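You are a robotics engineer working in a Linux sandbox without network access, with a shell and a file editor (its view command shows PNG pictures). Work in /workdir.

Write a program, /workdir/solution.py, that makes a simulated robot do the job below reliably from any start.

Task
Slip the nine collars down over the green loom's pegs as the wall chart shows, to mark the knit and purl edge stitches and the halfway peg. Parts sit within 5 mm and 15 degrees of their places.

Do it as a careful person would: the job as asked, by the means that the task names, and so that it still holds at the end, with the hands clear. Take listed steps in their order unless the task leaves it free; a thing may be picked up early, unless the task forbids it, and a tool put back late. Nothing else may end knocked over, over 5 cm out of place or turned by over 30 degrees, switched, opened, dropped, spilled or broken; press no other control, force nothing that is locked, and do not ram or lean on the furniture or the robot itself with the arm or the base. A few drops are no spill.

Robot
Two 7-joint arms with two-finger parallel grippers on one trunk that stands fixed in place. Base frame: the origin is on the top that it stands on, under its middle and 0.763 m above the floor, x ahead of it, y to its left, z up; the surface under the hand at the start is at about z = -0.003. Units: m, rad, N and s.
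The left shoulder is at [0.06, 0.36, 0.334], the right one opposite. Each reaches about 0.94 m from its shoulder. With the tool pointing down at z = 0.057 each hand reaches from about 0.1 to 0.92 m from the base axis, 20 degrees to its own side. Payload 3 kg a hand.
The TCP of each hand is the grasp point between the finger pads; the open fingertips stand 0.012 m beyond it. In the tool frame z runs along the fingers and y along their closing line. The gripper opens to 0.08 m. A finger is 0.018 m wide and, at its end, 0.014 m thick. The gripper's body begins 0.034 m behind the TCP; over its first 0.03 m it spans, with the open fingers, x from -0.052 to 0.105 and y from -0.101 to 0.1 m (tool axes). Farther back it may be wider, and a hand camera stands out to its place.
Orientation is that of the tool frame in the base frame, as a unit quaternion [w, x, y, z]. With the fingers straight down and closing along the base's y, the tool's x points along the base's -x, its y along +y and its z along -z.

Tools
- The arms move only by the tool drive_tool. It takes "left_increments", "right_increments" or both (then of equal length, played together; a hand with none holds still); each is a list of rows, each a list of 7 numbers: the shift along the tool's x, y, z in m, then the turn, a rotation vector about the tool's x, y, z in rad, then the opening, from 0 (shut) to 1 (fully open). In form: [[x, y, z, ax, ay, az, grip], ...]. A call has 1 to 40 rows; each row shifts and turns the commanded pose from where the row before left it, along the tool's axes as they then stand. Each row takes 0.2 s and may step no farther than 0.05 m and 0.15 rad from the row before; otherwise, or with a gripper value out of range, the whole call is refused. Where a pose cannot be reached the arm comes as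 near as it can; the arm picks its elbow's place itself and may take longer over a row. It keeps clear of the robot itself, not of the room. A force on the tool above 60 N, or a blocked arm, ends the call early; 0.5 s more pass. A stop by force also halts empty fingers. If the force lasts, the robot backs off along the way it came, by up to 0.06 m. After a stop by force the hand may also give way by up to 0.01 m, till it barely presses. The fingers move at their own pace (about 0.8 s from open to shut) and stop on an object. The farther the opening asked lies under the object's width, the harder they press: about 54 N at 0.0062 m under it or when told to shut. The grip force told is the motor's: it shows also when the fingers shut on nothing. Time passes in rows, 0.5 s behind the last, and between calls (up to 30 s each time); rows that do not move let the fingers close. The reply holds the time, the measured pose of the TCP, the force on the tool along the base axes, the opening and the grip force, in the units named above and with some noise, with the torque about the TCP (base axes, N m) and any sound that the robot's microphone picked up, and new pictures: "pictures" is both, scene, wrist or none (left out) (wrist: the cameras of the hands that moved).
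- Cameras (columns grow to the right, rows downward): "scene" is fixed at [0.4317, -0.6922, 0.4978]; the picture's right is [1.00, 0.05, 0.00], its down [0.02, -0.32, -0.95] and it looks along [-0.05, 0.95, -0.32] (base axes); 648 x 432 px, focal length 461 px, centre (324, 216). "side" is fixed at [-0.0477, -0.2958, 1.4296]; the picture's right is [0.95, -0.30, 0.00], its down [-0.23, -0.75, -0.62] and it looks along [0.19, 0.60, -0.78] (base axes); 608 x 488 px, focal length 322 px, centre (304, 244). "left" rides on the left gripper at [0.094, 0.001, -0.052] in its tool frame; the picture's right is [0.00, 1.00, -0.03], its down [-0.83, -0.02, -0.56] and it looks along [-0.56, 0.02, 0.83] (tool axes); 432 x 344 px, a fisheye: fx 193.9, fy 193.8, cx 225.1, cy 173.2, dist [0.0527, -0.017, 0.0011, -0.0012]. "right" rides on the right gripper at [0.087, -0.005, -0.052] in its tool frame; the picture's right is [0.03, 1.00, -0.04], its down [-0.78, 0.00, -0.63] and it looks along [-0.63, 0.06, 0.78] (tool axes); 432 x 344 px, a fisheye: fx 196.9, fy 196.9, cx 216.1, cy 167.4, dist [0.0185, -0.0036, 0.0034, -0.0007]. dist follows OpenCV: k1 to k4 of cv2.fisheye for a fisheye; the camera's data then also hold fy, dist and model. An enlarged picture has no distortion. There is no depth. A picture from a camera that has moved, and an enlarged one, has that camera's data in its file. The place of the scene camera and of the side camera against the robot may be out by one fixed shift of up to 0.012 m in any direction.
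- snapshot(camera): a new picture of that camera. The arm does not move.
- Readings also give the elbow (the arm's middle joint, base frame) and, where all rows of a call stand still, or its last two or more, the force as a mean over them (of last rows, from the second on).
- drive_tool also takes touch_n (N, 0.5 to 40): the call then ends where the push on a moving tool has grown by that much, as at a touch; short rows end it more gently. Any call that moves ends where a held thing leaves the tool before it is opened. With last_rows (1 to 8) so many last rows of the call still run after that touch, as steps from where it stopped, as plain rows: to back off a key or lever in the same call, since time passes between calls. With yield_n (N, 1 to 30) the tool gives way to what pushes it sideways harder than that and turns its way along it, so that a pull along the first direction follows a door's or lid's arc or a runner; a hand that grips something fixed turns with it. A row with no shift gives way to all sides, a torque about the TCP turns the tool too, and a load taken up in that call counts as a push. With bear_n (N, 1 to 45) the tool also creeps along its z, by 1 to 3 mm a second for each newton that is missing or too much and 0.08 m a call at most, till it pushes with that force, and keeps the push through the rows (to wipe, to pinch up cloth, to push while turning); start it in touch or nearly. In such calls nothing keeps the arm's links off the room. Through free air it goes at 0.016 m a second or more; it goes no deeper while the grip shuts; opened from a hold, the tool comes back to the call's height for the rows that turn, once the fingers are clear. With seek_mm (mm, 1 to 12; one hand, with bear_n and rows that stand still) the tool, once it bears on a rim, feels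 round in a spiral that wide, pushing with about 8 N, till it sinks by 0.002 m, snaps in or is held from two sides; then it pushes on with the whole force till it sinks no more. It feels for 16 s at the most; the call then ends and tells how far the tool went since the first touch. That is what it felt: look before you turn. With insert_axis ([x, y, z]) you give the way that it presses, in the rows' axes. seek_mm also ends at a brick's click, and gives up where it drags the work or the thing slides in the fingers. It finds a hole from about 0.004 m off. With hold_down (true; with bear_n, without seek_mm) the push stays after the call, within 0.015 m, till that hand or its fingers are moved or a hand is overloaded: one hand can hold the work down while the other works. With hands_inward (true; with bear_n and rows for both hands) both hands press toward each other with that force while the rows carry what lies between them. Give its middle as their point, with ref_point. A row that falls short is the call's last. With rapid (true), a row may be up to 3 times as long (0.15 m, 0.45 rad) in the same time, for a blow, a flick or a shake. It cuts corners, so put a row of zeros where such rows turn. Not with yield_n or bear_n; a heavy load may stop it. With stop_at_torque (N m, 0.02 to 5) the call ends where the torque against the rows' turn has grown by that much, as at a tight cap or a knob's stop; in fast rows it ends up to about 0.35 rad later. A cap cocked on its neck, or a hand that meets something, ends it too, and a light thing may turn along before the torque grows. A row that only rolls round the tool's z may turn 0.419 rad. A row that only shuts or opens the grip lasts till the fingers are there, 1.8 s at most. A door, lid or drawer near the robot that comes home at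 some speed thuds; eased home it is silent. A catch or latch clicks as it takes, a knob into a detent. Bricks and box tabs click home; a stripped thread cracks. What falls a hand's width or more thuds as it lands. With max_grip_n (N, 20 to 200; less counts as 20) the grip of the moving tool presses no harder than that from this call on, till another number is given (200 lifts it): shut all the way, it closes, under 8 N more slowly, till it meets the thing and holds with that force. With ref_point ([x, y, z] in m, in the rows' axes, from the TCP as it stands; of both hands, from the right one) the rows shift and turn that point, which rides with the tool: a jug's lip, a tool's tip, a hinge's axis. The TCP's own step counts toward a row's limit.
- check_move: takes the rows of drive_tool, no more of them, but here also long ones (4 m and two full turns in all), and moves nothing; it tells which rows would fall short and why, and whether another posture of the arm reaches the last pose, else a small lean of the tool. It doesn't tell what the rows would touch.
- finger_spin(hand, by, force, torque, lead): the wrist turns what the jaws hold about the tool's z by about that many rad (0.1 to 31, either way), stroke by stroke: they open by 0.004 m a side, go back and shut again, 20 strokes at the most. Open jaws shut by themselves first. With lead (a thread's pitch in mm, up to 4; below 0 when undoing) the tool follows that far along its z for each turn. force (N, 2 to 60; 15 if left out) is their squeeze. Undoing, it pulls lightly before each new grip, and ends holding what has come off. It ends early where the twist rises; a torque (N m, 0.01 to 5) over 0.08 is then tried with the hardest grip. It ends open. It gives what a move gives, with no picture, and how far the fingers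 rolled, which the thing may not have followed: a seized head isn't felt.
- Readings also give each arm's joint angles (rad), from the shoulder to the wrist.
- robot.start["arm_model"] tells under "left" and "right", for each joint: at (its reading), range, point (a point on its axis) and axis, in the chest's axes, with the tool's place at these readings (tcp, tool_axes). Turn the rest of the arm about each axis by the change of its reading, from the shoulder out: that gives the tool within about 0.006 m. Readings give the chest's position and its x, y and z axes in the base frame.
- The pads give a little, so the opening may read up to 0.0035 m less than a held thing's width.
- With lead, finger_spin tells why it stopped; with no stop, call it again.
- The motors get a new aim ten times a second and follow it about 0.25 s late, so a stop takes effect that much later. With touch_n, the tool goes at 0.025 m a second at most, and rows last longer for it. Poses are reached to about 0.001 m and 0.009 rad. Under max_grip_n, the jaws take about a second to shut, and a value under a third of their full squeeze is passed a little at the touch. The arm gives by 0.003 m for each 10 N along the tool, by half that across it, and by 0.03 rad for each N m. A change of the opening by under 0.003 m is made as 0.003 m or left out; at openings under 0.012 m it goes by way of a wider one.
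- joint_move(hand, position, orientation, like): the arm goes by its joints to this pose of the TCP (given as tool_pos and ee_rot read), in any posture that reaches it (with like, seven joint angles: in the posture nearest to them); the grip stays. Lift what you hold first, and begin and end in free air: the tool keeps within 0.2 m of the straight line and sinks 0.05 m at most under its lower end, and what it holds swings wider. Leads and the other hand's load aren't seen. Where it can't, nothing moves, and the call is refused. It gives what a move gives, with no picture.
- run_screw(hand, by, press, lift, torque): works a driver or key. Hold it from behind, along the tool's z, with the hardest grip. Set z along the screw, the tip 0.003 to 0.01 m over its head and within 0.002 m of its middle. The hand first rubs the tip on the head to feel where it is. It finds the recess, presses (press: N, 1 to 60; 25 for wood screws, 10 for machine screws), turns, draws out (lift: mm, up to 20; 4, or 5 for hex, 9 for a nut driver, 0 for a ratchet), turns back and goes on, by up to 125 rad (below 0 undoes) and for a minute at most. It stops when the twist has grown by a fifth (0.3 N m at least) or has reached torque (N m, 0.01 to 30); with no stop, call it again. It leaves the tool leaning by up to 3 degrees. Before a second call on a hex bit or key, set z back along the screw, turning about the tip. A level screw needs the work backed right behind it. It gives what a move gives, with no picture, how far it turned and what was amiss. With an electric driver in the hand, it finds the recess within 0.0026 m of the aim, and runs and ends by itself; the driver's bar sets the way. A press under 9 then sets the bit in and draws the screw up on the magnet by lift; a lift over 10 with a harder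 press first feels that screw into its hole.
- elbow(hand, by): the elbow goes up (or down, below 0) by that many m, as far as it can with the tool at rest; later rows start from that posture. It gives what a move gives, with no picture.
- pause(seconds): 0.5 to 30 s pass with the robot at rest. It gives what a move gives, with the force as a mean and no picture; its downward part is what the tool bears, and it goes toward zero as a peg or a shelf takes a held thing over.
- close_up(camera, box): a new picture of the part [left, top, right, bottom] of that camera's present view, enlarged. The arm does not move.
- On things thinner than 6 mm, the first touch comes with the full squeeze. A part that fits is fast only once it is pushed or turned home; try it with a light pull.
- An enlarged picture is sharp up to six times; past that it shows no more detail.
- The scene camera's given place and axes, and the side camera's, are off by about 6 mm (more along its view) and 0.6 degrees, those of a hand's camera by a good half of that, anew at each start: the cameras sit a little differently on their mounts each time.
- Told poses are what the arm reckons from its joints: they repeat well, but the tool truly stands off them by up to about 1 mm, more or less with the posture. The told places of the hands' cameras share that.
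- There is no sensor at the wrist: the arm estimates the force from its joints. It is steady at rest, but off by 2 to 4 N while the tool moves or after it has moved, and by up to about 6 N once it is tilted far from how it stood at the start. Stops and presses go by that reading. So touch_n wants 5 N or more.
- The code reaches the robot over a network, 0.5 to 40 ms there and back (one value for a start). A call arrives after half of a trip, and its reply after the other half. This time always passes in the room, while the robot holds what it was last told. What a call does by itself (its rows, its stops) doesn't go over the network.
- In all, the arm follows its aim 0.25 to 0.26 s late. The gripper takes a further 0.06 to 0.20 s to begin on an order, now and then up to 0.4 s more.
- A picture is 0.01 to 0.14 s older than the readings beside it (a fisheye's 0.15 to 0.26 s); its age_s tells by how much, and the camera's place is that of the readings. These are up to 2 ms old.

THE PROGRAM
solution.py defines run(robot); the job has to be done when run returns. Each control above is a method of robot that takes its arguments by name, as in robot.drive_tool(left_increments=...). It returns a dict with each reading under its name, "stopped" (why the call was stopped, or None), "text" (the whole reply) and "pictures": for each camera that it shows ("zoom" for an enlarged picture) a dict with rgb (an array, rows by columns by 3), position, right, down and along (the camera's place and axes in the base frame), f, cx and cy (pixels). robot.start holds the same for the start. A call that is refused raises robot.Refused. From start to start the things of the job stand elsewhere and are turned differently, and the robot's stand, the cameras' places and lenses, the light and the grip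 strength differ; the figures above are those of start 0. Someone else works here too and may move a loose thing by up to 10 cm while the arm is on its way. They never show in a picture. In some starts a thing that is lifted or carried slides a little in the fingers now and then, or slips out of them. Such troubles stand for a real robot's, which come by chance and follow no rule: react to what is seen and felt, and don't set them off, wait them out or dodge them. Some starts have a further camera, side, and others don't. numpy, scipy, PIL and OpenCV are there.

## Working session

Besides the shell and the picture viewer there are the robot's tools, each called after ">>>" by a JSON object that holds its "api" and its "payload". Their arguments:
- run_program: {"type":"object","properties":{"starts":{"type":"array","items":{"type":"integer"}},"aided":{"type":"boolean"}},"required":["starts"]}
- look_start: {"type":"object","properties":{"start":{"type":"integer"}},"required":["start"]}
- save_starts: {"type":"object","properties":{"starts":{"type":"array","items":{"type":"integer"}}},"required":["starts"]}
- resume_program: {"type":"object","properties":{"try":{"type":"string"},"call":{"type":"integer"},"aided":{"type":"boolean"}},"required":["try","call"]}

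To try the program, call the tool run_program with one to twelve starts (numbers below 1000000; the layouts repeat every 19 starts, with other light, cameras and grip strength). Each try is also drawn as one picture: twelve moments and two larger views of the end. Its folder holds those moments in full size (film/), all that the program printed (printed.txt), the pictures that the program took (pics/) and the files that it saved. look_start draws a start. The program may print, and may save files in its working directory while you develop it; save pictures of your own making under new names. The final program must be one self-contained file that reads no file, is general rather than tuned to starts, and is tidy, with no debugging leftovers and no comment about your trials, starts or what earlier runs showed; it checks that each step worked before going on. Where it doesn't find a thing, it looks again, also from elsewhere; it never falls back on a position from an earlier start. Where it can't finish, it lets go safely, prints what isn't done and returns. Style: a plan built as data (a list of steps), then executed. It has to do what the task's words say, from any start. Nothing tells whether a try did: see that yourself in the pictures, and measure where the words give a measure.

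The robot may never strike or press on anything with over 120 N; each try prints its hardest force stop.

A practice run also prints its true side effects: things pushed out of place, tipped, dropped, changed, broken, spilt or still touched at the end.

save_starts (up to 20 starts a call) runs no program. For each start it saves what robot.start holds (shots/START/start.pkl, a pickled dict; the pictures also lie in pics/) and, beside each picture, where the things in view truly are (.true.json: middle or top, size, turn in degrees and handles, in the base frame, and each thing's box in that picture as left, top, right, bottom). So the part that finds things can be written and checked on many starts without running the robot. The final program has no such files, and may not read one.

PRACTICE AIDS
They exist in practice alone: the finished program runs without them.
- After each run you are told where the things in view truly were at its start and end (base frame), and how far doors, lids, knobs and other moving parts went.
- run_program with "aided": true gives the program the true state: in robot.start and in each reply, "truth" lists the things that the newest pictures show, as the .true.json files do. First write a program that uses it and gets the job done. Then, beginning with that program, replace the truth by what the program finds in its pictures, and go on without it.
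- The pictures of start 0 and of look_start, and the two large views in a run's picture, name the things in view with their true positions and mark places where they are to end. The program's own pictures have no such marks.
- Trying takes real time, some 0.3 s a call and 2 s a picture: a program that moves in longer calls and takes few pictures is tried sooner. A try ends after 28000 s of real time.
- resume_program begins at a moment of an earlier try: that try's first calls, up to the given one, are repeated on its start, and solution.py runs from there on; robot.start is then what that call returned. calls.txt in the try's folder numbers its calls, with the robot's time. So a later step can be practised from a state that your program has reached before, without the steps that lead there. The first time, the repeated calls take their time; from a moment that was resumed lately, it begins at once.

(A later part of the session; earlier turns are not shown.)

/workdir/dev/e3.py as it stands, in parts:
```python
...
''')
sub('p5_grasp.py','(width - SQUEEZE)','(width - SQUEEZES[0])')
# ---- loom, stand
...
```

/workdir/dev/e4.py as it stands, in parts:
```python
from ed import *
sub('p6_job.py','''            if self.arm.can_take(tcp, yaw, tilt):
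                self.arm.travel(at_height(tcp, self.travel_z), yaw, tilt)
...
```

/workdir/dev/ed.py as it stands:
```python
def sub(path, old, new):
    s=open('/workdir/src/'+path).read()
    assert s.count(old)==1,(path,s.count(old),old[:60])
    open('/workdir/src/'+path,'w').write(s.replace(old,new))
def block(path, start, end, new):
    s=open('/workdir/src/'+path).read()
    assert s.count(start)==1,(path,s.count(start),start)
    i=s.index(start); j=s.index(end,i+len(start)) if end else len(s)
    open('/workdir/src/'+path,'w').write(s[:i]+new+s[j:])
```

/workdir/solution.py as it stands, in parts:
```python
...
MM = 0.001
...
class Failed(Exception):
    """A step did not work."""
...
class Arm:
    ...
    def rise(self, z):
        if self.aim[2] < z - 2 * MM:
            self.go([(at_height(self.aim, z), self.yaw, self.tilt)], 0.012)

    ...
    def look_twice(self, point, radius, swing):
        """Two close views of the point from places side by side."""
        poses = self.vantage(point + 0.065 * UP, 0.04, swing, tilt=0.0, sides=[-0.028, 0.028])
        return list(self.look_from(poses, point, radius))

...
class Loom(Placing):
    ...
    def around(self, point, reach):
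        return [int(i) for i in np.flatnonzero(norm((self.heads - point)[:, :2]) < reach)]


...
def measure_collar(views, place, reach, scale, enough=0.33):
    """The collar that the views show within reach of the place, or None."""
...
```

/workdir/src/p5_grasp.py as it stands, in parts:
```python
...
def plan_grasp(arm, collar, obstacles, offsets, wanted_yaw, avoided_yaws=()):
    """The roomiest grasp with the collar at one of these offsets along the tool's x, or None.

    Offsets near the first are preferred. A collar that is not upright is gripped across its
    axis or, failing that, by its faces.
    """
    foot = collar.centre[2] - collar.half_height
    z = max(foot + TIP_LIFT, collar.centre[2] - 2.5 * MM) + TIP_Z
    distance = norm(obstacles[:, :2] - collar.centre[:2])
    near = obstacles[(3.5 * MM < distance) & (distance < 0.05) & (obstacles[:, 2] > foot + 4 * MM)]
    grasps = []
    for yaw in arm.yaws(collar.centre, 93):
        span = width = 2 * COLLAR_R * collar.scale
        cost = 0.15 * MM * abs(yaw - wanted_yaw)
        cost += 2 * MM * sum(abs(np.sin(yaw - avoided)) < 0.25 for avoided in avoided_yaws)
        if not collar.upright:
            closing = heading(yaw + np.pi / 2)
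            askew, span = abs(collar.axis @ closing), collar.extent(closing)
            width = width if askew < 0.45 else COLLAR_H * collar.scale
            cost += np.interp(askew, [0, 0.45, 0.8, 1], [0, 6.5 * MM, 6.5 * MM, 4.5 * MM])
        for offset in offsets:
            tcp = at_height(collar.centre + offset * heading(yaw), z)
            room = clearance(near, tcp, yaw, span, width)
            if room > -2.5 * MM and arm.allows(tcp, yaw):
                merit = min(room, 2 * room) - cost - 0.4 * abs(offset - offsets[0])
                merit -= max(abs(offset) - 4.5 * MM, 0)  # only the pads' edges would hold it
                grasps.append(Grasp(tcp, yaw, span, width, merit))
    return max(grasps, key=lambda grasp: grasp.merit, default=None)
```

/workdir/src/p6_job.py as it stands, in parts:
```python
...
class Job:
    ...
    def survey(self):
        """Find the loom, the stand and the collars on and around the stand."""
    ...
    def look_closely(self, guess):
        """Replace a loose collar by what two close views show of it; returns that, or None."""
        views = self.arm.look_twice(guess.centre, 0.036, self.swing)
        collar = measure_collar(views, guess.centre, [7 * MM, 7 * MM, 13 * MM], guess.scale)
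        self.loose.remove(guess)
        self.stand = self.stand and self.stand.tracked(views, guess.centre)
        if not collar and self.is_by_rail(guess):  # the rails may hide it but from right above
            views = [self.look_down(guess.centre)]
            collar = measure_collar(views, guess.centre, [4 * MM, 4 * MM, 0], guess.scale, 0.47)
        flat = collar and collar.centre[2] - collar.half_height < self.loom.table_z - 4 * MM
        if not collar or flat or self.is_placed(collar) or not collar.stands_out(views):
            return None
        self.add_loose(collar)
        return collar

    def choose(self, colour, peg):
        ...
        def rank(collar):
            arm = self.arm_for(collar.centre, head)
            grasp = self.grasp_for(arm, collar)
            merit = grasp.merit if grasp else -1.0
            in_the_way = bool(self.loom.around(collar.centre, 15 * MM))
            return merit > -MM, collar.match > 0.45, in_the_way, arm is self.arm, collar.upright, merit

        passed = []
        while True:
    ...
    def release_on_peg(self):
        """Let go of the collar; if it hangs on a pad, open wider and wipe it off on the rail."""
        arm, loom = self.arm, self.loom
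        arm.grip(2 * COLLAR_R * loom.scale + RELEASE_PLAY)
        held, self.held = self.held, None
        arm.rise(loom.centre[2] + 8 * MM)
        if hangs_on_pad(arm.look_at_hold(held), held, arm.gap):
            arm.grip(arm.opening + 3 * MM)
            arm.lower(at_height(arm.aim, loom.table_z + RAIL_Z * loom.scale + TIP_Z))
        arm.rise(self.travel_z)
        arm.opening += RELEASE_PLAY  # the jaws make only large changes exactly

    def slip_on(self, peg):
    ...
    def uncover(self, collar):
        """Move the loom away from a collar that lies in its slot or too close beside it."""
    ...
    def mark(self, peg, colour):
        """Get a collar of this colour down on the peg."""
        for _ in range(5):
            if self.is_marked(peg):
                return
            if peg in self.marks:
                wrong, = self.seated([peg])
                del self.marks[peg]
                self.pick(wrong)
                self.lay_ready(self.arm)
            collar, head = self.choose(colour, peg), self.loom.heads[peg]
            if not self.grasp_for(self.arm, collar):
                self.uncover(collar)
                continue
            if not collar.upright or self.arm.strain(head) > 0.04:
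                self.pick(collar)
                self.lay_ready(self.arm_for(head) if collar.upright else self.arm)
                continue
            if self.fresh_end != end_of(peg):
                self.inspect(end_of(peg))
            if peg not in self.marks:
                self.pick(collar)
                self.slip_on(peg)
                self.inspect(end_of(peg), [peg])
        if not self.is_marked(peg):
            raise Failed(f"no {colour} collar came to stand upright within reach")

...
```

View /workdir/v/a.png

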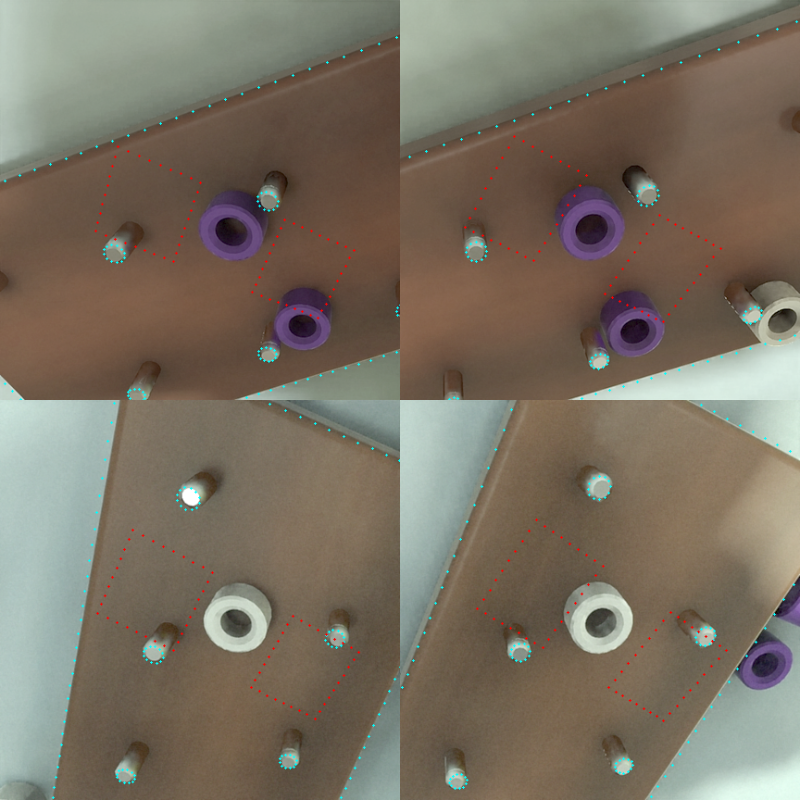

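```bash
cd /workdir && cat > /tmp/e.py <<'E'
import sys; sys.path.insert(0,'dev')
from ed import *
sub('p5_grasp.py','merit = min(room, 2 * room) - cost','merit = min(room, 3 * room - 2 * MM) - cost')
sub('p6_job.py','''            merit = grasp.merit if grasp else -1.0
            in_the_way = bool(self.loom.around(collar.centre, 15 * MM))
            return merit > -MM, collar.match > 0.45, in_the_way, arm is self.arm, collar.upright, merit
''','''            merit = grasp.merit if grasp else -1.0
            in_the_way = bool(self.loom.around(collar.centre, 15 * MM))
            return (merit > -2 * MM, collar.match > 0.45, in_the_way, arm is self.arm,
                    collar.upright, merit)
''')
sub('p6_job.py','''        views = self.arm.look_twice(guess.centre, 0.036, self.swing)
        collar = measure_collar(views, guess.centre, [7 * MM, 7 * MM, 13 * MM], guess.scale)
        self.loose.remove(guess)
''','''        self.loose.remove(guess)
        try:
            views = self.arm.look_twice(guess.centre, 0.036, self.swing)
        except OutOfReach:
            return None
        collar = measure_collar(views, guess.centre, [7 * MM, 7 * MM, 13 * MM], guess.scale)
''')
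sub('p6_job.py','''        arm.rise(self.travel_z)
        self.survey()
''','''        arm.rise(self.travel_z)
''')
sub('p6_job.py','''                self.uncover(collar)
                continue
''','''                self.uncover(collar)
                raise Failed("the loom had to be moved away from the collar")
''')
E
python3 /tmp/e.py; cat src/p*.py > solution.py; awk 'length>100{print FILENAME":"FNR": "$0}' src/*.py; python3 -m pyflakes solution.py 2>&1 | head
```

```text
src/p2_arm.py:63:         options = sorted(product(lattice([0.1, 0.1, 0], 0.025).reshape(-1, 3), self.yaws(point, 24)),
src/p2_arm.py:65:         options = ([(point + shift + beyond * heading(yaw) + side * heading(yaw + np.pi / 2), yaw, tilt)
src/p2_arm.py:88:             count = int(max(norm((end - start)[:3]) / pace, norm((end - start)[3:]) / turn_pace)) + 1
src/p2_arm.py:92:                 rows.append(np.r_[(pose[:3] - place) @ axes, spin, self.opening / FULL_GAP].tolist())
src/p2_arm.py:188:         half = int(np.clip(self.lens["f"] * np.arctan2(radius, norm(point - camera.place)), 24, 150))
src/p2_arm.py:214:         pictures = [self.look(self.tcp + self.axes @ pad[0].mean(0), 21 * MM).picture for pad in pads]
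src/p3_loom.py:80:         return joined([arc(pin, 0.85 * PIN_R * self.scale, *np.eye(3)[:2], np.arange(12) * np.pi / 6)
src/p3_loom.py:84:         """The stand laid on its edges in closer views and turned so that its pins match, or None."""
src/p3_loom.py:144:                 lambda x: -weights @ self.read(image, Placing(at_height(x, 0), *x[2:]).points(shape)),
src/p3_loom.py:146:                 options={"initial_simplex": np.vstack([x, x + np.diag([0.004, 0.004, 0.02, 0.02])])})
src/p3_loom.py:155:     centre, yaw, scale, cover = ground.locate(green, PLACES, np.ones(COUNT) / COUNT, (0.92, 1, 1.08))
src/p4_collars.py:38:         return replace(self, centre=view.place + sight * (z + self.half_height - view.place[2]) / sight[2])
src/p4_collars.py:104:         """The collar laid on the nearest edges; its height changes only if several views tell it."""
src/p4_collars.py:182:     fits = (measure_hold(view, replace(held, centre=held.centre + side * aside), gap) for side in (1, -1))
src/p6_job.py:140:         self.stations = [place for place in (*grid[:2], *ends, *grid[2:]) if self.in_bounds(place, 0.06)]
src/p6_job.py:158:             _, pegged[end] = peg_near(views, rough.fitted(seen, rescale=False).heads[end], rough.scale)
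src/p6_job.py:163:         if np.mean([norm((loom.heads[place] - head)[:2]) for place, head in heads.items()]) > 1.2 * MM:
src/p6_job.py:172:             views, heads = self.view_end(self.loom, end, [6 * MM, 6 * MM, 3 * MM], self.swing + swing)
src/p6_job.py:331:                            posts(loom.heads[1:], HEAD_R * loom.scale), self.held.centre[:1], arm.yaw)
src/p6_job.py:350:         """Spots of bare table in reach of the taker, each with a yaw of the hand, the best first."""
src/p6_job.py:352:         spots = at_height(arm.aim, self.loom.table_z) + lattice([0.36, 0.42, 0], 0.015).reshape(-1, 3)
src/p6_job.py:407:                   key=lambda yaw: abs(unit(across) @ heading(yaw)) + 0.03 * abs(yaw - arm.bearing(tcp)))
src/p6_job.py:433:         things, clutter = self.surroundings(collar), ground.points[ground.seen & (ground.room == 0), :2]
src/p6_job.py:541:     missing = [f"{kind} collar on peg {peg}" for peg, kind in CHART.items() if not job.is_marked(peg)]
src/p6_job.py:542:     print("Not done: " + "; ".join(missing) if missing else "All nine collars are down on their pegs.")
python3.13: No module named pyflakes
```

```bash
cd /workdir && wc -l src/*.py && awk 'length>100{print FILENAME":"FNR": "$0}' src/*.py
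```

```text
  258 src/p1_base.py
  233 src/p2_arm.py
  207 src/p3_loom.py
  183 src/p4_collars.py
   57 src/p5_grasp.py
  542 src/p6_job.py
 1480 total
src/p2_arm.py:63:         options = sorted(product(lattice([0.1, 0.1, 0], 0.025).reshape(-1, 3), self.yaws(point, 24)),
src/p2_arm.py:65:         options = ([(point + shift + beyond * heading(yaw) + side * heading(yaw + np.pi / 2), yaw, tilt)
src/p2_arm.py:88:             count = int(max(norm((end - start)[:3]) / pace, norm((end - start)[3:]) / turn_pace)) + 1
src/p2_arm.py:92:                 rows.append(np.r_[(pose[:3] - place) @ axes, spin, self.opening / FULL_GAP].tolist())
src/p2_arm.py:188:         half = int(np.clip(self.lens["f"] * np.arctan2(radius, norm(point - camera.place)), 24, 150))
src/p2_arm.py:214:         pictures = [self.look(self.tcp + self.axes @ pad[0].mean(0), 21 * MM).picture for pad in pads]
src/p3_loom.py:80:         return joined([arc(pin, 0.85 * PIN_R * self.scale, *np.eye(3)[:2], np.arange(12) * np.pi / 6)
src/p3_loom.py:84:         """The stand laid on its edges in closer views and turned so that its pins match, or None."""
src/p3_loom.py:144:                 lambda x: -weights @ self.read(image, Placing(at_height(x, 0), *x[2:]).points(shape)),
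src/p3_loom.py:146:                 options={"initial_simplex": np.vstack([x, x + np.diag([0.004, 0.004, 0.02, 0.02])])})
src/p3_loom.py:155:     centre, yaw, scale, cover = ground.locate(green, PLACES, np.ones(COUNT) / COUNT, (0.92, 1, 1.08))
src/p4_collars.py:38:         return replace(self, centre=view.place + sight * (z + self.half_height - view.place[2]) / sight[2])
src/p4_collars.py:104:         """The collar laid on the nearest edges; its height changes only if several views tell it."""
src/p4_collars.py:182:     fits = (measure_hold(view, replace(held, centre=held.centre + side * aside), gap) for side in (1, -1))
src/p6_job.py:140:         self.stations = [place for place in (*grid[:2], *ends, *grid[2:]) if self.in_bounds(place, 0.06)]
src/p6_job.py:158:             _, pegged[end] = peg_near(views, rough.fitted(seen, rescale=False).heads[end], rough.scale)
src/p6_job.py:163:         if np.mean([norm((loom.heads[place] - head)[:2]) for place, head in heads.items()]) > 1.2 * MM:
src/p6_job.py:172:             views, heads = self.view_end(self.loom, end, [6 * MM, 6 * MM, 3 * MM], self.swing + swing)
src/p6_job.py:331:                            posts(loom.heads[1:], HEAD_R * loom.scale), self.held.centre[:1], arm.yaw)
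src/p6_job.py:350:         """Spots of bare table in reach of the taker, each with a yaw of the hand, the best first."""
src/p6_job.py:352:         spots = at_height(arm.aim, self.loom.table_z) + lattice([0.36, 0.42, 0], 0.015).reshape(-1, 3)
src/p6_job.py:407:                   key=lambda yaw: abs(unit(across) @ heading(yaw)) + 0.03 * abs(yaw - arm.bearing(tcp)))
src/p6_job.py:433:         things, clutter = self.surroundings(collar), ground.points[ground.seen & (ground.room == 0), :2]
src/p6_job.py:541:     missing = [f"{kind} collar on peg {peg}" for peg, kind in CHART.items() if not job.is_marked(peg)]
src/p6_job.py:542:     print("Not done: " + "; ".join(missing) if missing else "All nine collars are down on their pegs.")
```

```bash
cd /workdir && cat src/p1*.py src/p2*.py
```

```text
"""Slip nine collars over the pegs of the serpentine loom, as the wall chart shows."""
from contextlib import suppress
from dataclasses import dataclass, replace
from functools import cached_property
from itertools import islice, product

import cv2
import numpy as np
from scipy import ndimage, optimize
from scipy.spatial import KDTree
from scipy.spatial.transform import Rotation

MM = 0.001
UP = np.array([0.0, 0.0, 1.0])
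GRAIN = 0.02 ** 2  # edge energy that counts as picture noise

# The wall chart: which peg gets which mark, counted from the arrow, and the marks' colours.
CHART = {1: "knit", 2: "purl", 3: "knit", 4: "purl",
         134: "knit", 135: "purl", 136: "knit", 137: "purl", 69: "halfway"}
COLOURS = {"knit": "purple", "purl": "white", "halfway": "orange"}

# Shapes at nominal size; the scale of the set is measured on the loom.
# RAIL holds peg places 0 to 68 about the loom's middle; places 69 to 137 lie opposite them.
# Place 0 bears the arrow instead of a peg.
RAIL = MM * np.array([
    (49.8, -51.8), (67.4, -53.6), (84.8, -54.2), (102.9, -53.3), (120.7, -51.2), (138.0, -48.1),
    (155.1, -43.4), (170.7, -37.4), (186.0, -31.0), (201.1, -22.9), (215.4, -13.8), (228.9, -3.5),
    (241.0, 8.5), (251.3, 22.2), (259.2, 37.0), (264.3, 53.7), (264.4, 70.6), (259.8, 86.6),
    (251.6, 101.4), (239.6, 113.4), (225.2, 122.2), (208.4, 128.6), (191.9, 132.7), (175.1, 134.0),
    (159.3, 133.9), (142.3, 132.2), (125.0, 129.3), (108.9, 125.4), (92.4, 119.8), (76.5, 112.8),
    (61.4, 104.1), (47.9, 93.3), (34.7, 81.3), (22.7, 68.1), (12.0, 54.5), (3.6, 39.5),
    (-5.6, 22.8), (-12.6, 6.4), (-19.0, -10.6), (-27.1, -26.4), (-36.6, -41.4), (-47.5, -55.2),
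    (-59.9, -68.0), (-73.4, -79.3), (-88.3, -88.6), (-104.5, -96.0), (-120.0, -101.1),
    (-137.3, -105.0), (-154.4, -107.7), (-171.2, -108.9), (-188.3, -107.6), (-204.4, -103.3),
    (-219.6, -96.0), (-231.5, -83.4), (-236.4, -68.3), (-233.8, -51.0), (-226.0, -36.2),
    (-215.2, -23.1), (-202.5, -12.0), (-188.2, -2.5), (-173.3, 5.6), (-156.9, 12.6), (-141.9, 18.3),
    (-124.5, 22.7), (-106.6, 25.5), (-88.9, 26.2), (-71.7, 26.2), (-53.8, 26.0), (-41.9, 37.1)])
PLACES = np.concatenate([RAIL, -RAIL])
HALF, COUNT = len(RAIL), len(PLACES)
MIDDLE_PEG = 37  # it and the peg opposite flank the loom's middle
HEAD_R, HEAD_Z, RAIL_R, RAIL_Z = 2.5 * MM, 33.1 * MM, 8 * MM, 11.5 * MM
COLLAR_R, MOUTH_R, COLLAR_H = 6 * MM, 3.8 * MM, 8 * MM
STAND_SIZE, STAND_Z, PIN_Z, PIN_R = np.array([164.3, 66.1]) * MM, 12.2 * MM, 22.7 * MM, 2.2 * MM
PINS = 16 * MM * np.array([(along, 1 if along % 2 else -1) for along in range(-4, 5)])

# The fingers, in the tool frame.
FULL_GAP, TIP_Z, FINGER_HALF_WIDTH, FINGER_THICK = 80 * MM, 12.2 * MM, 9 * MM, 14.4 * MM
HAND_BALLS = MM * np.array([*((0, y, -50, 30) for y in range(-100, 101, 50)),  # x, y, z, radius
                            (110, 0, -50, 30), (0, 0, -280, 70)])
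HAND_CORNERS = MM * np.array([(-9, 0, 12.2), (-54, 0, -39), (-18, 0, -37)])  # tip, box, body
PAD_EDGES = MM * np.array([
    [(8.75, 9.36, -4.5), (8.75, 9.36, 8.0)], [(7.0, 7.75, -5.9), (-7.0, 7.75, -5.9)],
    [(7.5, 2.0, 10.82), (7.5, 8.5, 10.95)], [(-8.75, 1.5, -5.2), (-8.75, 7.0, -5.36)]])

# The collars are soft: they are gripped by position, so that their holes stay open.
SQUEEZES = MM * np.array([1.55, 1.9, 1.7, 2.3])
PLAY, RELEASE_PLAY, TIP_LIFT = 4 * MM, 6 * MM, 1.5 * MM
RIGHTING_TILT = 0.84  # turns a collar that lay on its side far enough to fall on its face

TRIES, ROUNDS, PATIENCE = 4, 3, 40  # tries of an action, rounds through the plan, setbacks in all


class Failed(Exception):
    """A step did not work."""


class OutOfReach(Failed):
    """The arm in use cannot get to a place."""


class Slipped(Failed):
    """The fingers felt their hold give way."""


# ---------------------------------------------------------------- geometry and pictures

def norm(v):
    return np.linalg.norm(v, axis=-1)


def unit(v):
    return v / (norm(v)[..., None] + 1e-12)


def heading(angle):
    return np.array([np.cos(angle), np.sin(angle), 0.0])


def at_height(point, z):
    return np.array([point[0], point[1], z])


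def turn(vector):
    return Rotation.from_rotvec(vector).as_matrix()


def tool_axes(yaw, tilt=0.0):
    """Fingers down, the camera facing along yaw; tilt raises the camera's side."""
    return turn([0, 0, yaw]) @ turn([0, tilt, 0]) @ np.diag([-1.0, 1.0, -1.0])


def lattice(reach, step):
    """All offsets within +-reach along x, y and z."""
    axes = [step * np.arange(-round(r / step), round(r / step) + 1) for r in reach]
    return np.stack(np.meshgrid(*axes, indexing="ij"), -1)


class View:
    """A picture with its camera's place and axes, and the tool pose it was taken from."""

    def __init__(self, picture, place, axes, tcp=None, tool=None):
        self.picture, self.rgb = picture, np.asarray(picture["rgb"], np.uint8)
        self.place, self.axes, self.tcp, self.tool = place, axes, tcp, tool

    def project(self, points):
        lens, v = self.picture, (points - self.place) @ self.axes.T
        if "dist" in lens:
            radius = norm(v[..., :2]) + 1e-12
            angle = np.arctan2(radius, v[..., 2])
            gain = angle * np.polyval([*lens["dist"][::-1], 1], angle ** 2) / radius
        else:
            gain = 1 / np.maximum(v[..., 2], 1e-4)
        focal = [lens["f"], lens.get("fy", lens["f"])]
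        return v[..., :2] * gain[..., None] * focal + [lens["cx"] - 0.5, lens["cy"] - 0.5]

    def shows(self, points, margin=2):
        pixels = self.project(points)
        return ((pixels > margin) & (pixels < np.array(self.rgb.shape[1::-1]) - 1 - margin)).all(-1)

    @staticmethod
    def read(image, pixels):
        """The image's channels at these pixels."""
        where = np.moveaxis(pixels[..., ::-1], -1, 0)
        return np.stack([ndimage.map_coordinates(image[..., c], where, order=1, mode="nearest")
                         for c in range(image.shape[2])], -1)

    @cached_property
    def tone(self):
        return np.log(cv2.GaussianBlur(self.rgb.astype(np.float32), (0, 0), 1.0) + 15)

    def tones(self, points):
        return self.read(self.tone, self.project(points))

    @cached_property
    def edges(self):
        """Per pixel: the colour edge's doubled direction (two channels) and its energy."""
        gx = cv2.Sobel(self.tone, -1, 1, 0, scale=1 / 8)
        gy = cv2.Sobel(self.tone, -1, 0, 1, scale=1 / 8)
        xx, yy, xy = (gx * gx).sum(-1), (gy * gy).sum(-1), (gx * gy).sum(-1)
        return np.dstack([xx - yy, 2 * xy, xx + yy])

    @cached_property
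    def directions(self):
        """The doubled directions, of length near 1 where an edge stands out of the local noise."""
        energy = self.edges[..., 2]
        noise = ndimage.minimum_filter(cv2.blur(energy, (9, 9)), 41)
        return self.edges[..., :2] / (energy + np.clip(3 * noise, GRAIN / 16, GRAIN))[..., None]

    def trace(self, outline):
        """Pixels of an outline (points, tangents), its normals there, and these doubled."""
        points, tangents = outline
        pixels = self.project(points)
        tx, ty = unit(self.project(points + 1e-5 * tangents) - pixels).T
        return pixels, np.stack([-ty, tx], -1), np.stack([ty * ty - tx * tx, -2 * tx * ty], -1)

    def match(self, outline, shifts, slack=0):
        """How well the outline lies on edges (up to 1) when moved by each of these shifts."""
        pixels, _, doubled = self.trace(outline)
        pixels = np.rint(np.clip(pixels, -300, 800)).astype(int)
        kernel = np.zeros((*np.ptp(pixels, axis=0)[::-1] + 1, 2), np.float32)
        np.add.at(kernel, tuple((pixels - pixels.min(0)).T[::-1]), doubled / len(pixels))
        middle = outline[0].mean(0)
        moves = self.project(middle + shifts) - self.project(middle)
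        moves = np.rint(np.clip(moves, -200, 200)).astype(int)
        low, high = moves.reshape(-1, 2).min(0) - slack, moves.reshape(-1, 2).max(0) + slack
        window = cv2.warpAffine(self.directions, np.c_[np.eye(2), -pixels.min(0) - low],
                                (np.ptp(pixels, axis=0) + 1 + high - low).tolist())
        total = cv2.matchTemplate(window, kernel, cv2.TM_CCORR)
        total = 0.9 * ndimage.maximum_filter(total, 2 * slack + 1) + 0.1 * total
        return total[moves[..., 1] - low[1], moves[..., 0] - low[0]]


def agreement(views, outline):
    """The mean match of outline(view) where it is."""
    return float(np.mean([view.match(outline(view), np.zeros((1, 3))) for view in views]))


def best_shift(views, outline, reach, step):
    """The shift that lays outline(view) on the edges of all views, and its match."""
    shifts = lattice(reach, step).reshape(-1, 3)
    match = np.mean([view.match(outline(view), shifts, 1) for view in views], 0)
    return shifts[match.argmax()], float(match.max())


def drift(view, outline, reach):
    """The shift across the line of sight that lays an outline on the edges, and its match."""
    shifts = lattice([*reach, 0], 0.1 * MM).reshape(-1, 3) @ view.axes
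    match = view.match(outline, shifts)
    return shifts[match.argmax()], float(match.max())


def fit_outline(views, outline, guess, spread, searches=(5, 3, 2)):
    """Adjust the parameters of outline(view, x), known to +-spread, to the nearest edges."""
    guess, spread = np.asarray(guess, float), np.asarray(spread, float)
    change = np.zeros(len(guess))
    for search in searches:
        x, rows, misses, weights = guess + change * spread, [], [], []
        steps = np.linspace(-search, search, 31)
        for view in views:
            shape = outline(view, x)
            pixels, normals, doubled = view.trace(shape)
            edges = view.read(view.edges, pixels[:, None] + steps[:, None] * normals[:, None])
            energy = np.maximum((edges[..., :2] * doubled[:, None]).sum(-1), 1e-9)
            peak = steps[(np.sqrt(energy) * np.exp(-0.5 * (steps / search) ** 2)).argmax(1)]
            energy *= abs(steps - peak[:, None]) <= 1.5
            strength = energy.max(1)
            crest = np.maximum(energy - 0.6 * strength[:, None], 0)
            misses.append(crest @ steps / crest.sum(1))
            weights.append(view.shows(shape[0]) * strength / (strength + GRAIN))
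            rows.append(np.stack([
                ((view.project(outline(view, x + 1e-3 * dx)[0]) - pixels) * normals).sum(-1) / 1e-3
                for dx in np.diag(spread)], -1))
        rows, misses, weights = map(np.concatenate, (rows, misses, weights))
        step = np.zeros(len(guess))
        for width in search * np.array([1, 0.5, 0.3, 0.3]):
            weighted = rows.T * weights / (1 + ((misses - rows @ step) / width) ** 2)
            step = np.linalg.solve(weighted @ rows + np.eye(len(guess)), weighted @ misses - change)
        change += step
    return guess + change * spread


def pad_outline(side, gap):
    """The edges of one black finger pad, in the tool frame."""
    start, span = PAD_EDGES[:, 0], PAD_EDGES[:, 1] - PAD_EDGES[:, 0]
    points = start + np.linspace(0, 1, 12)[:, None, None] * span + [0, gap / 2, 0]
    return points.reshape(-1, 3) * [1, side, 1], np.tile(unit(span), (12, 1)) * [1, side, 1]


def arc(centre, radius, first, second, angles):
    cos, sin = np.cos(angles)[:, None], np.sin(angles)[:, None]
    return centre + radius * (cos * first + sin * second), cos * second - sin * first


def joined(parts):
    return tuple(map(np.concatenate, zip(*parts)))


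def peg_outline(view, head, scale, stem=True):
    """The silhouette of a peg's ball head and, if wanted, of its tapered stem."""
    sight = unit(head - view.place)
    across = unit(np.cross(sight, UP))
    parts = [arc(head, HEAD_R * scale, across, np.cross(across, sight),
                 np.linspace(-0.6, np.pi + 0.6, 18 if stem else 40))]
    if stem:
        depth = np.linspace(5, 17, 6)[:, None] * MM
        parts += [(head + scale * (side * (1.55 * MM + 0.025 * depth) * across - depth * UP),
                   np.tile(UP, (6, 1))) for side in (-1, 1)]
    return joined(parts)

# ---------------------------------------------------------------- arms

class Arm:
    """One arm with its gripper and hand camera."""

    def __init__(self, robot, name):
        self.robot, self.name, self.reading = robot, name, robot.start
        self.side, self.key = 1 if name == "left" else -1, name + "_increments"
        self.shoulder = np.add(robot.start["arm_model"][name]["point"][0],
                               robot.start["chest position"])
        self.aim, self.aim_axes = self.tcp, self.axes  # the commanded pose, as far as it is known
        self.aim_doubt, self.aim_samples = MM, 1
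        self.yaw = float(np.arctan2(-self.axes[1, 0], -self.axes[0, 0]))
        self.tilt, self.opening, self.resting = 0.0, FULL_GAP, True
        self.lens = robot.start["pictures"][name]
        self.told_place = (self.lens["position"] - self.tcp) @ self.axes
        self.told_axes = self.camera_axes(self.lens) @ self.axes
        self.eye_place, self.eye_axes, self.calibrated = self.told_place, self.told_axes, False

    @staticmethod
    def camera_axes(picture):
        return Rotation.from_matrix([picture[k] for k in ("right", "down", "along")]).as_matrix()

    @property
    def tcp(self):
        return np.array(self.reading[self.name + "_tool_pos"])

    @property
    def axes(self):
        return Rotation.from_quat(np.roll(self.reading[self.name + "_ee_rot"], -1)).as_matrix()

    @property
    def gap(self):
        return self.reading[self.name + "_finger_gap"]

    def bearing(self, point):
        return float(np.arctan2(point[1] - self.shoulder[1], point[0] - self.shoulder[0]))

    def yaws(self, point, count):
        """The yaws that the wrist can take over this point."""
        return self.bearing(point) - 0.8 * self.side + np.linspace(-2.3, 2.3, count)

    def strain(self, point):
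        """How far the point lies outside the ring in which the arm works at ease."""
        return max(abs(norm((point - self.shoulder)[:2]) - 0.54) - 0.2, 0.0)

    def allows(self, tcp, yaw, tilt=0.0):
        """Whether the hand can be there, clear of the mast and both arms' bases."""
        balls = tcp + HAND_BALLS[:, :3] @ tool_axes(yaw, tilt).T
        columns = np.array([np.zeros(2), self.shoulder[:2], self.shoulder[:2] * [1, -1]])
        room = norm(np.maximum(balls[:, None, :2] - columns, [0, -np.inf])) - [0.06, 0.095, 0.095]
        return self.strain(tcp) < 0.045 and (room > HAND_BALLS[:, 3:]).all()

    def can_take(self, poses):
        """Whether the arm can travel to the first of these poses and on through the others."""
        rows, _ = self.rows(self.route(*poses[0]) + poses[1:], pace=0.2, turn_pace=0.6)
        return "would fall short" not in self.robot.check_move(**{self.key: rows})["text"]

    def vantage(self, point, beyond, swing, tilt, sides):
        """Poses with the TCP about so far beyond the point and so far to either side of it."""
        wanted = self.bearing(point) + swing
        options = sorted(product(lattice([0.1, 0.1, 0], 0.025).reshape(-1, 3), self.yaws(point, 24)),
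                         key=lambda option: norm(option[0]) + 0.01 * abs(option[1] - wanted))
        options = ([(point + shift + beyond * heading(yaw) + side * heading(yaw + np.pi / 2), yaw, tilt)
                    for side in sides] for shift, yaw in options)
        allowed = (poses for poses in options if all(self.allows(*pose) for pose in poses))
        for poses in islice(allowed, 0, 60, 3):
            poses.sort(key=lambda pose: norm(pose[0] - self.aim))
            if self.can_take(poses):
                return poses
        raise OutOfReach("a place to look at is out of reach")

    def route(self, tcp, yaw, tilt):
        """Waypoints to a pose that turn the hand only well in front of the robot."""
        ends = [(self.aim, self.yaw, self.tilt), (np.array(tcp), yaw, tilt)]
        if abs(yaw - self.yaw) < 0.3 and norm(tcp - self.aim) < 0.1:
            return ends[1:]
        return [(np.maximum(place, [0.26, -1, -1]), *angles)
                for place, *angles in ends if place[0] < 0.26] + ends[1:]

    def rows(self, waypoints, pace, turn_pace=0.11):
        """Rows of drive_tool through waypoints (tcp, yaw, tilt) from the commanded pose."""
        rows, place, axes = [], self.aim, self.aim_axes
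        start = np.array([*self.aim, self.yaw, self.tilt])
        for tcp, yaw, tilt in waypoints:
            end = np.array([*tcp, yaw, tilt])
            count = int(max(norm((end - start)[:3]) / pace, norm((end - start)[3:]) / turn_pace)) + 1
            for pose in np.linspace(start, end, count + 1)[1:]:
                spin = Rotation.from_matrix(axes.T @ tool_axes(*pose[3:])).as_rotvec()
                spin *= min(1.0, 1.3 * turn_pace / (norm(spin) + 1e-12))
                rows.append(np.r_[(pose[:3] - place) @ axes, spin, self.opening / FULL_GAP].tolist())
                place, axes = pose[:3], axes @ turn(spin)
            start = end
        return rows, axes

    def follow(self, waypoints, pace=0.03, **options):
        """Drive through the waypoints; returns the failure that stopped the arm, or None."""
        rows, axes = self.rows(waypoints, pace)
        begun = self.yaw
        for first in range(0, len(rows), 40):
            self.reading = self.robot.drive_tool(**{self.key: rows[first:first + 40]}, **options)
            if self.reading["stopped"]:
                break
        self.aim_doubt = np.hypot(self.aim_doubt, 0.005 * norm(waypoints[-1][0] - self.aim))
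        self.aim, self.yaw, self.tilt = waypoints[-1]
        self.aim_axes, self.resting = axes, False
        askew = Rotation.from_matrix(axes.T @ self.axes).magnitude()
        if self.reading["stopped"] or norm(self.tcp - self.aim) > 5 * MM or askew > 0.05:
            stopped = self.reading["stopped"] or "the arm fell short"
            self.take_aim_from_reading((begun + self.yaw) / 2)
            return (Slipped if "left the tool" in stopped else Failed)(stopped)
        return None

    def take_aim_from_reading(self, rough_yaw):
        self.aim, self.aim_axes, self.aim_doubt, self.aim_samples = self.tcp, self.axes, 5 * MM, 0
        yaw = np.arctan2(-self.axes[0, 1], self.axes[1, 1])
        self.yaw = rough_yaw + (yaw - rough_yaw + np.pi) % (2 * np.pi) - np.pi
        self.tilt = float(np.arcsin(self.axes[2, 0]))

    def go(self, waypoints, pace=0.03):
        stopped = self.follow(waypoints, pace)
        if stopped:
            raise stopped

    def rise(self, z):
        if self.aim[2] < z - 2 * MM:
            self.go([(at_height(self.aim, z), self.yaw, self.tilt)], 0.012)

    def travel(self, tcp, yaw, tilt=0.0):
        self.go(self.route(tcp, yaw, tilt))

    def lower(self, tcp, pace=2 * MM):
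        """Feel down to a place from right above it; returns how far above it the tool stopped."""
        self.rest()
        for _ in range(TRIES):
            way = [(place, self.yaw, self.tilt) for place in (at_height(tcp, self.aim[2]), tcp)]
            stopped = self.follow(way, pace, touch_n=8)
            self.rest()
            if not isinstance(stopped, Slipped):
                break
        return self.tcp[2] - tcp[2]

    def rest(self):
        """Let the arm settle, and learn from the reading where it is commanded to be."""
        if not self.resting:
            self.reading, self.resting = self.robot.pause(seconds=0.6), True
            trust = 1 / (1 + (0.5 * MM / self.aim_doubt) ** 2)
            self.aim = self.aim + trust * (self.tcp - self.aim)
            self.aim_doubt *= np.sqrt(1 - trust)
            self.aim_samples = min(self.aim_samples + 1, 6)
            askew = Rotation.from_matrix(self.aim_axes.T @ self.axes).as_rotvec()
            self.aim_axes = self.aim_axes @ turn(askew / self.aim_samples)

    def grip(self, opening):
        """Move the fingers; True once they are there and, if they shut, press on something."""
        shutting, self.opening = opening < self.opening, opening
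        self.reading = self.robot.drive_tool(**{self.key: [[0.0] * 6 + [opening / FULL_GAP]] * 3})
        if self.reading["stopped"]:
            self.take_aim_from_reading(self.yaw)
        return self.settles(pressing=shutting)

    def settles(self, pressing):
        """Wait for the fingers to reach their opening and, if asked, to press steadily there."""
        gaps = []
        for _ in range(10):
            felt = self.reading[self.name + "_gripper_force"] > 0.45
            there = abs(self.gap - self.opening) < 1.5 * MM and (felt or not pressing)
            gaps = gaps[-2:] + [self.gap] if there else []
            if len(gaps) >= (3 if pressing else 1) and np.ptp(gaps) < 0.25 * MM:
                return True
            self.reading = self.robot.pause(seconds=0.7)
        return False

    def view_of(self, picture):
        tool = self.camera_axes(picture).T @ self.told_axes
        tcp = picture["position"] - tool @ self.told_place
        return View(picture, tcp + tool @ self.eye_place, self.eye_axes @ tool.T, tcp, tool)

    def snapshot(self):
        self.rest()
        return self.view_of(self.robot.snapshot(camera=self.name)["pictures"][self.name])

    def look(self, point, radius):
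        """An enlarged view of what lies within radius of the point."""
        self.rest()
        camera = View(self.lens, self.tcp + self.axes @ self.eye_place, self.eye_axes @ self.axes.T)
        half = int(np.clip(self.lens["f"] * np.arctan2(radius, norm(point - camera.place)), 24, 150))
        middle = np.clip(camera.project(point), half, np.array(camera.rgb.shape[1::-1]) - half)
        box = [int(v) for v in (*(middle - half), *(middle + half))]
        return self.view_of(self.robot.close_up(camera=self.name, box=box)["pictures"]["zoom"])

    def look_at_hold(self, held):
        return self.look(self.tcp + self.axes @ held.centre, 0.03)

    def look_from(self, poses, point, radius):
        for pose in poses:
            self.travel(*pose)
            yield self.look(point, radius)

    def look_down(self, point, swing):
        """A view of about a hand's length around the point, from right above it."""
        poses = self.vantage(point + 0.125 * UP, 0.074, swing, tilt=0.3, sides=[0])
        return next(self.look_from(poses, point, 0.105))

    def look_twice(self, point, radius, swing):
        """Two close views of the point from places side by side."""
        poses = self.vantage(point + 0.065 * UP, 0.04, swing, tilt=0.0, sides=[-0.028, 0.028])
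        return list(self.look_from(poses, point, radius))

    def calibrate(self):
        """Correct the camera's mounting by where it sees the open finger pads."""
        pads = [pad_outline(side, FULL_GAP - 0.1 * MM) for side in (1, -1)]
        pictures = [self.look(self.tcp + self.axes @ pad[0].mean(0), 21 * MM).picture for pad in pads]
        place, axes, match = fit_mounting(pictures, pads, self.told_place, self.told_axes)
        if match < 0.6:
            raise Failed(f"the {self.name} camera does not make out its fingers")
        self.eye_place, self.eye_axes, self.calibrated = place, axes, True


def fit_mounting(pictures, pads, place, axes):
    """The camera's place and axes in the tool frame that explain pictures of the two pads."""
    views = {View(picture, place, axes): pad for picture, pad in zip(pictures, pads)}

    def outline(view, x):
        points, tangents = views[view]
        return points @ turn(x[3:]).T + x[:3], tangents

    shift, _ = best_shift(views, views.get, [15 * MM, 9 * MM, 15 * MM], 0.3 * MM)
    x = fit_outline(views, outline, [*shift, 0, 0, 0], [2 * MM] * 3 + [0.003] * 3)
    match = min(agreement([view], lambda v: outline(v, x)) for view in views)
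    return (place - x[:3]) @ turn(x[3:]), axes @ turn(x[3:]), match
```

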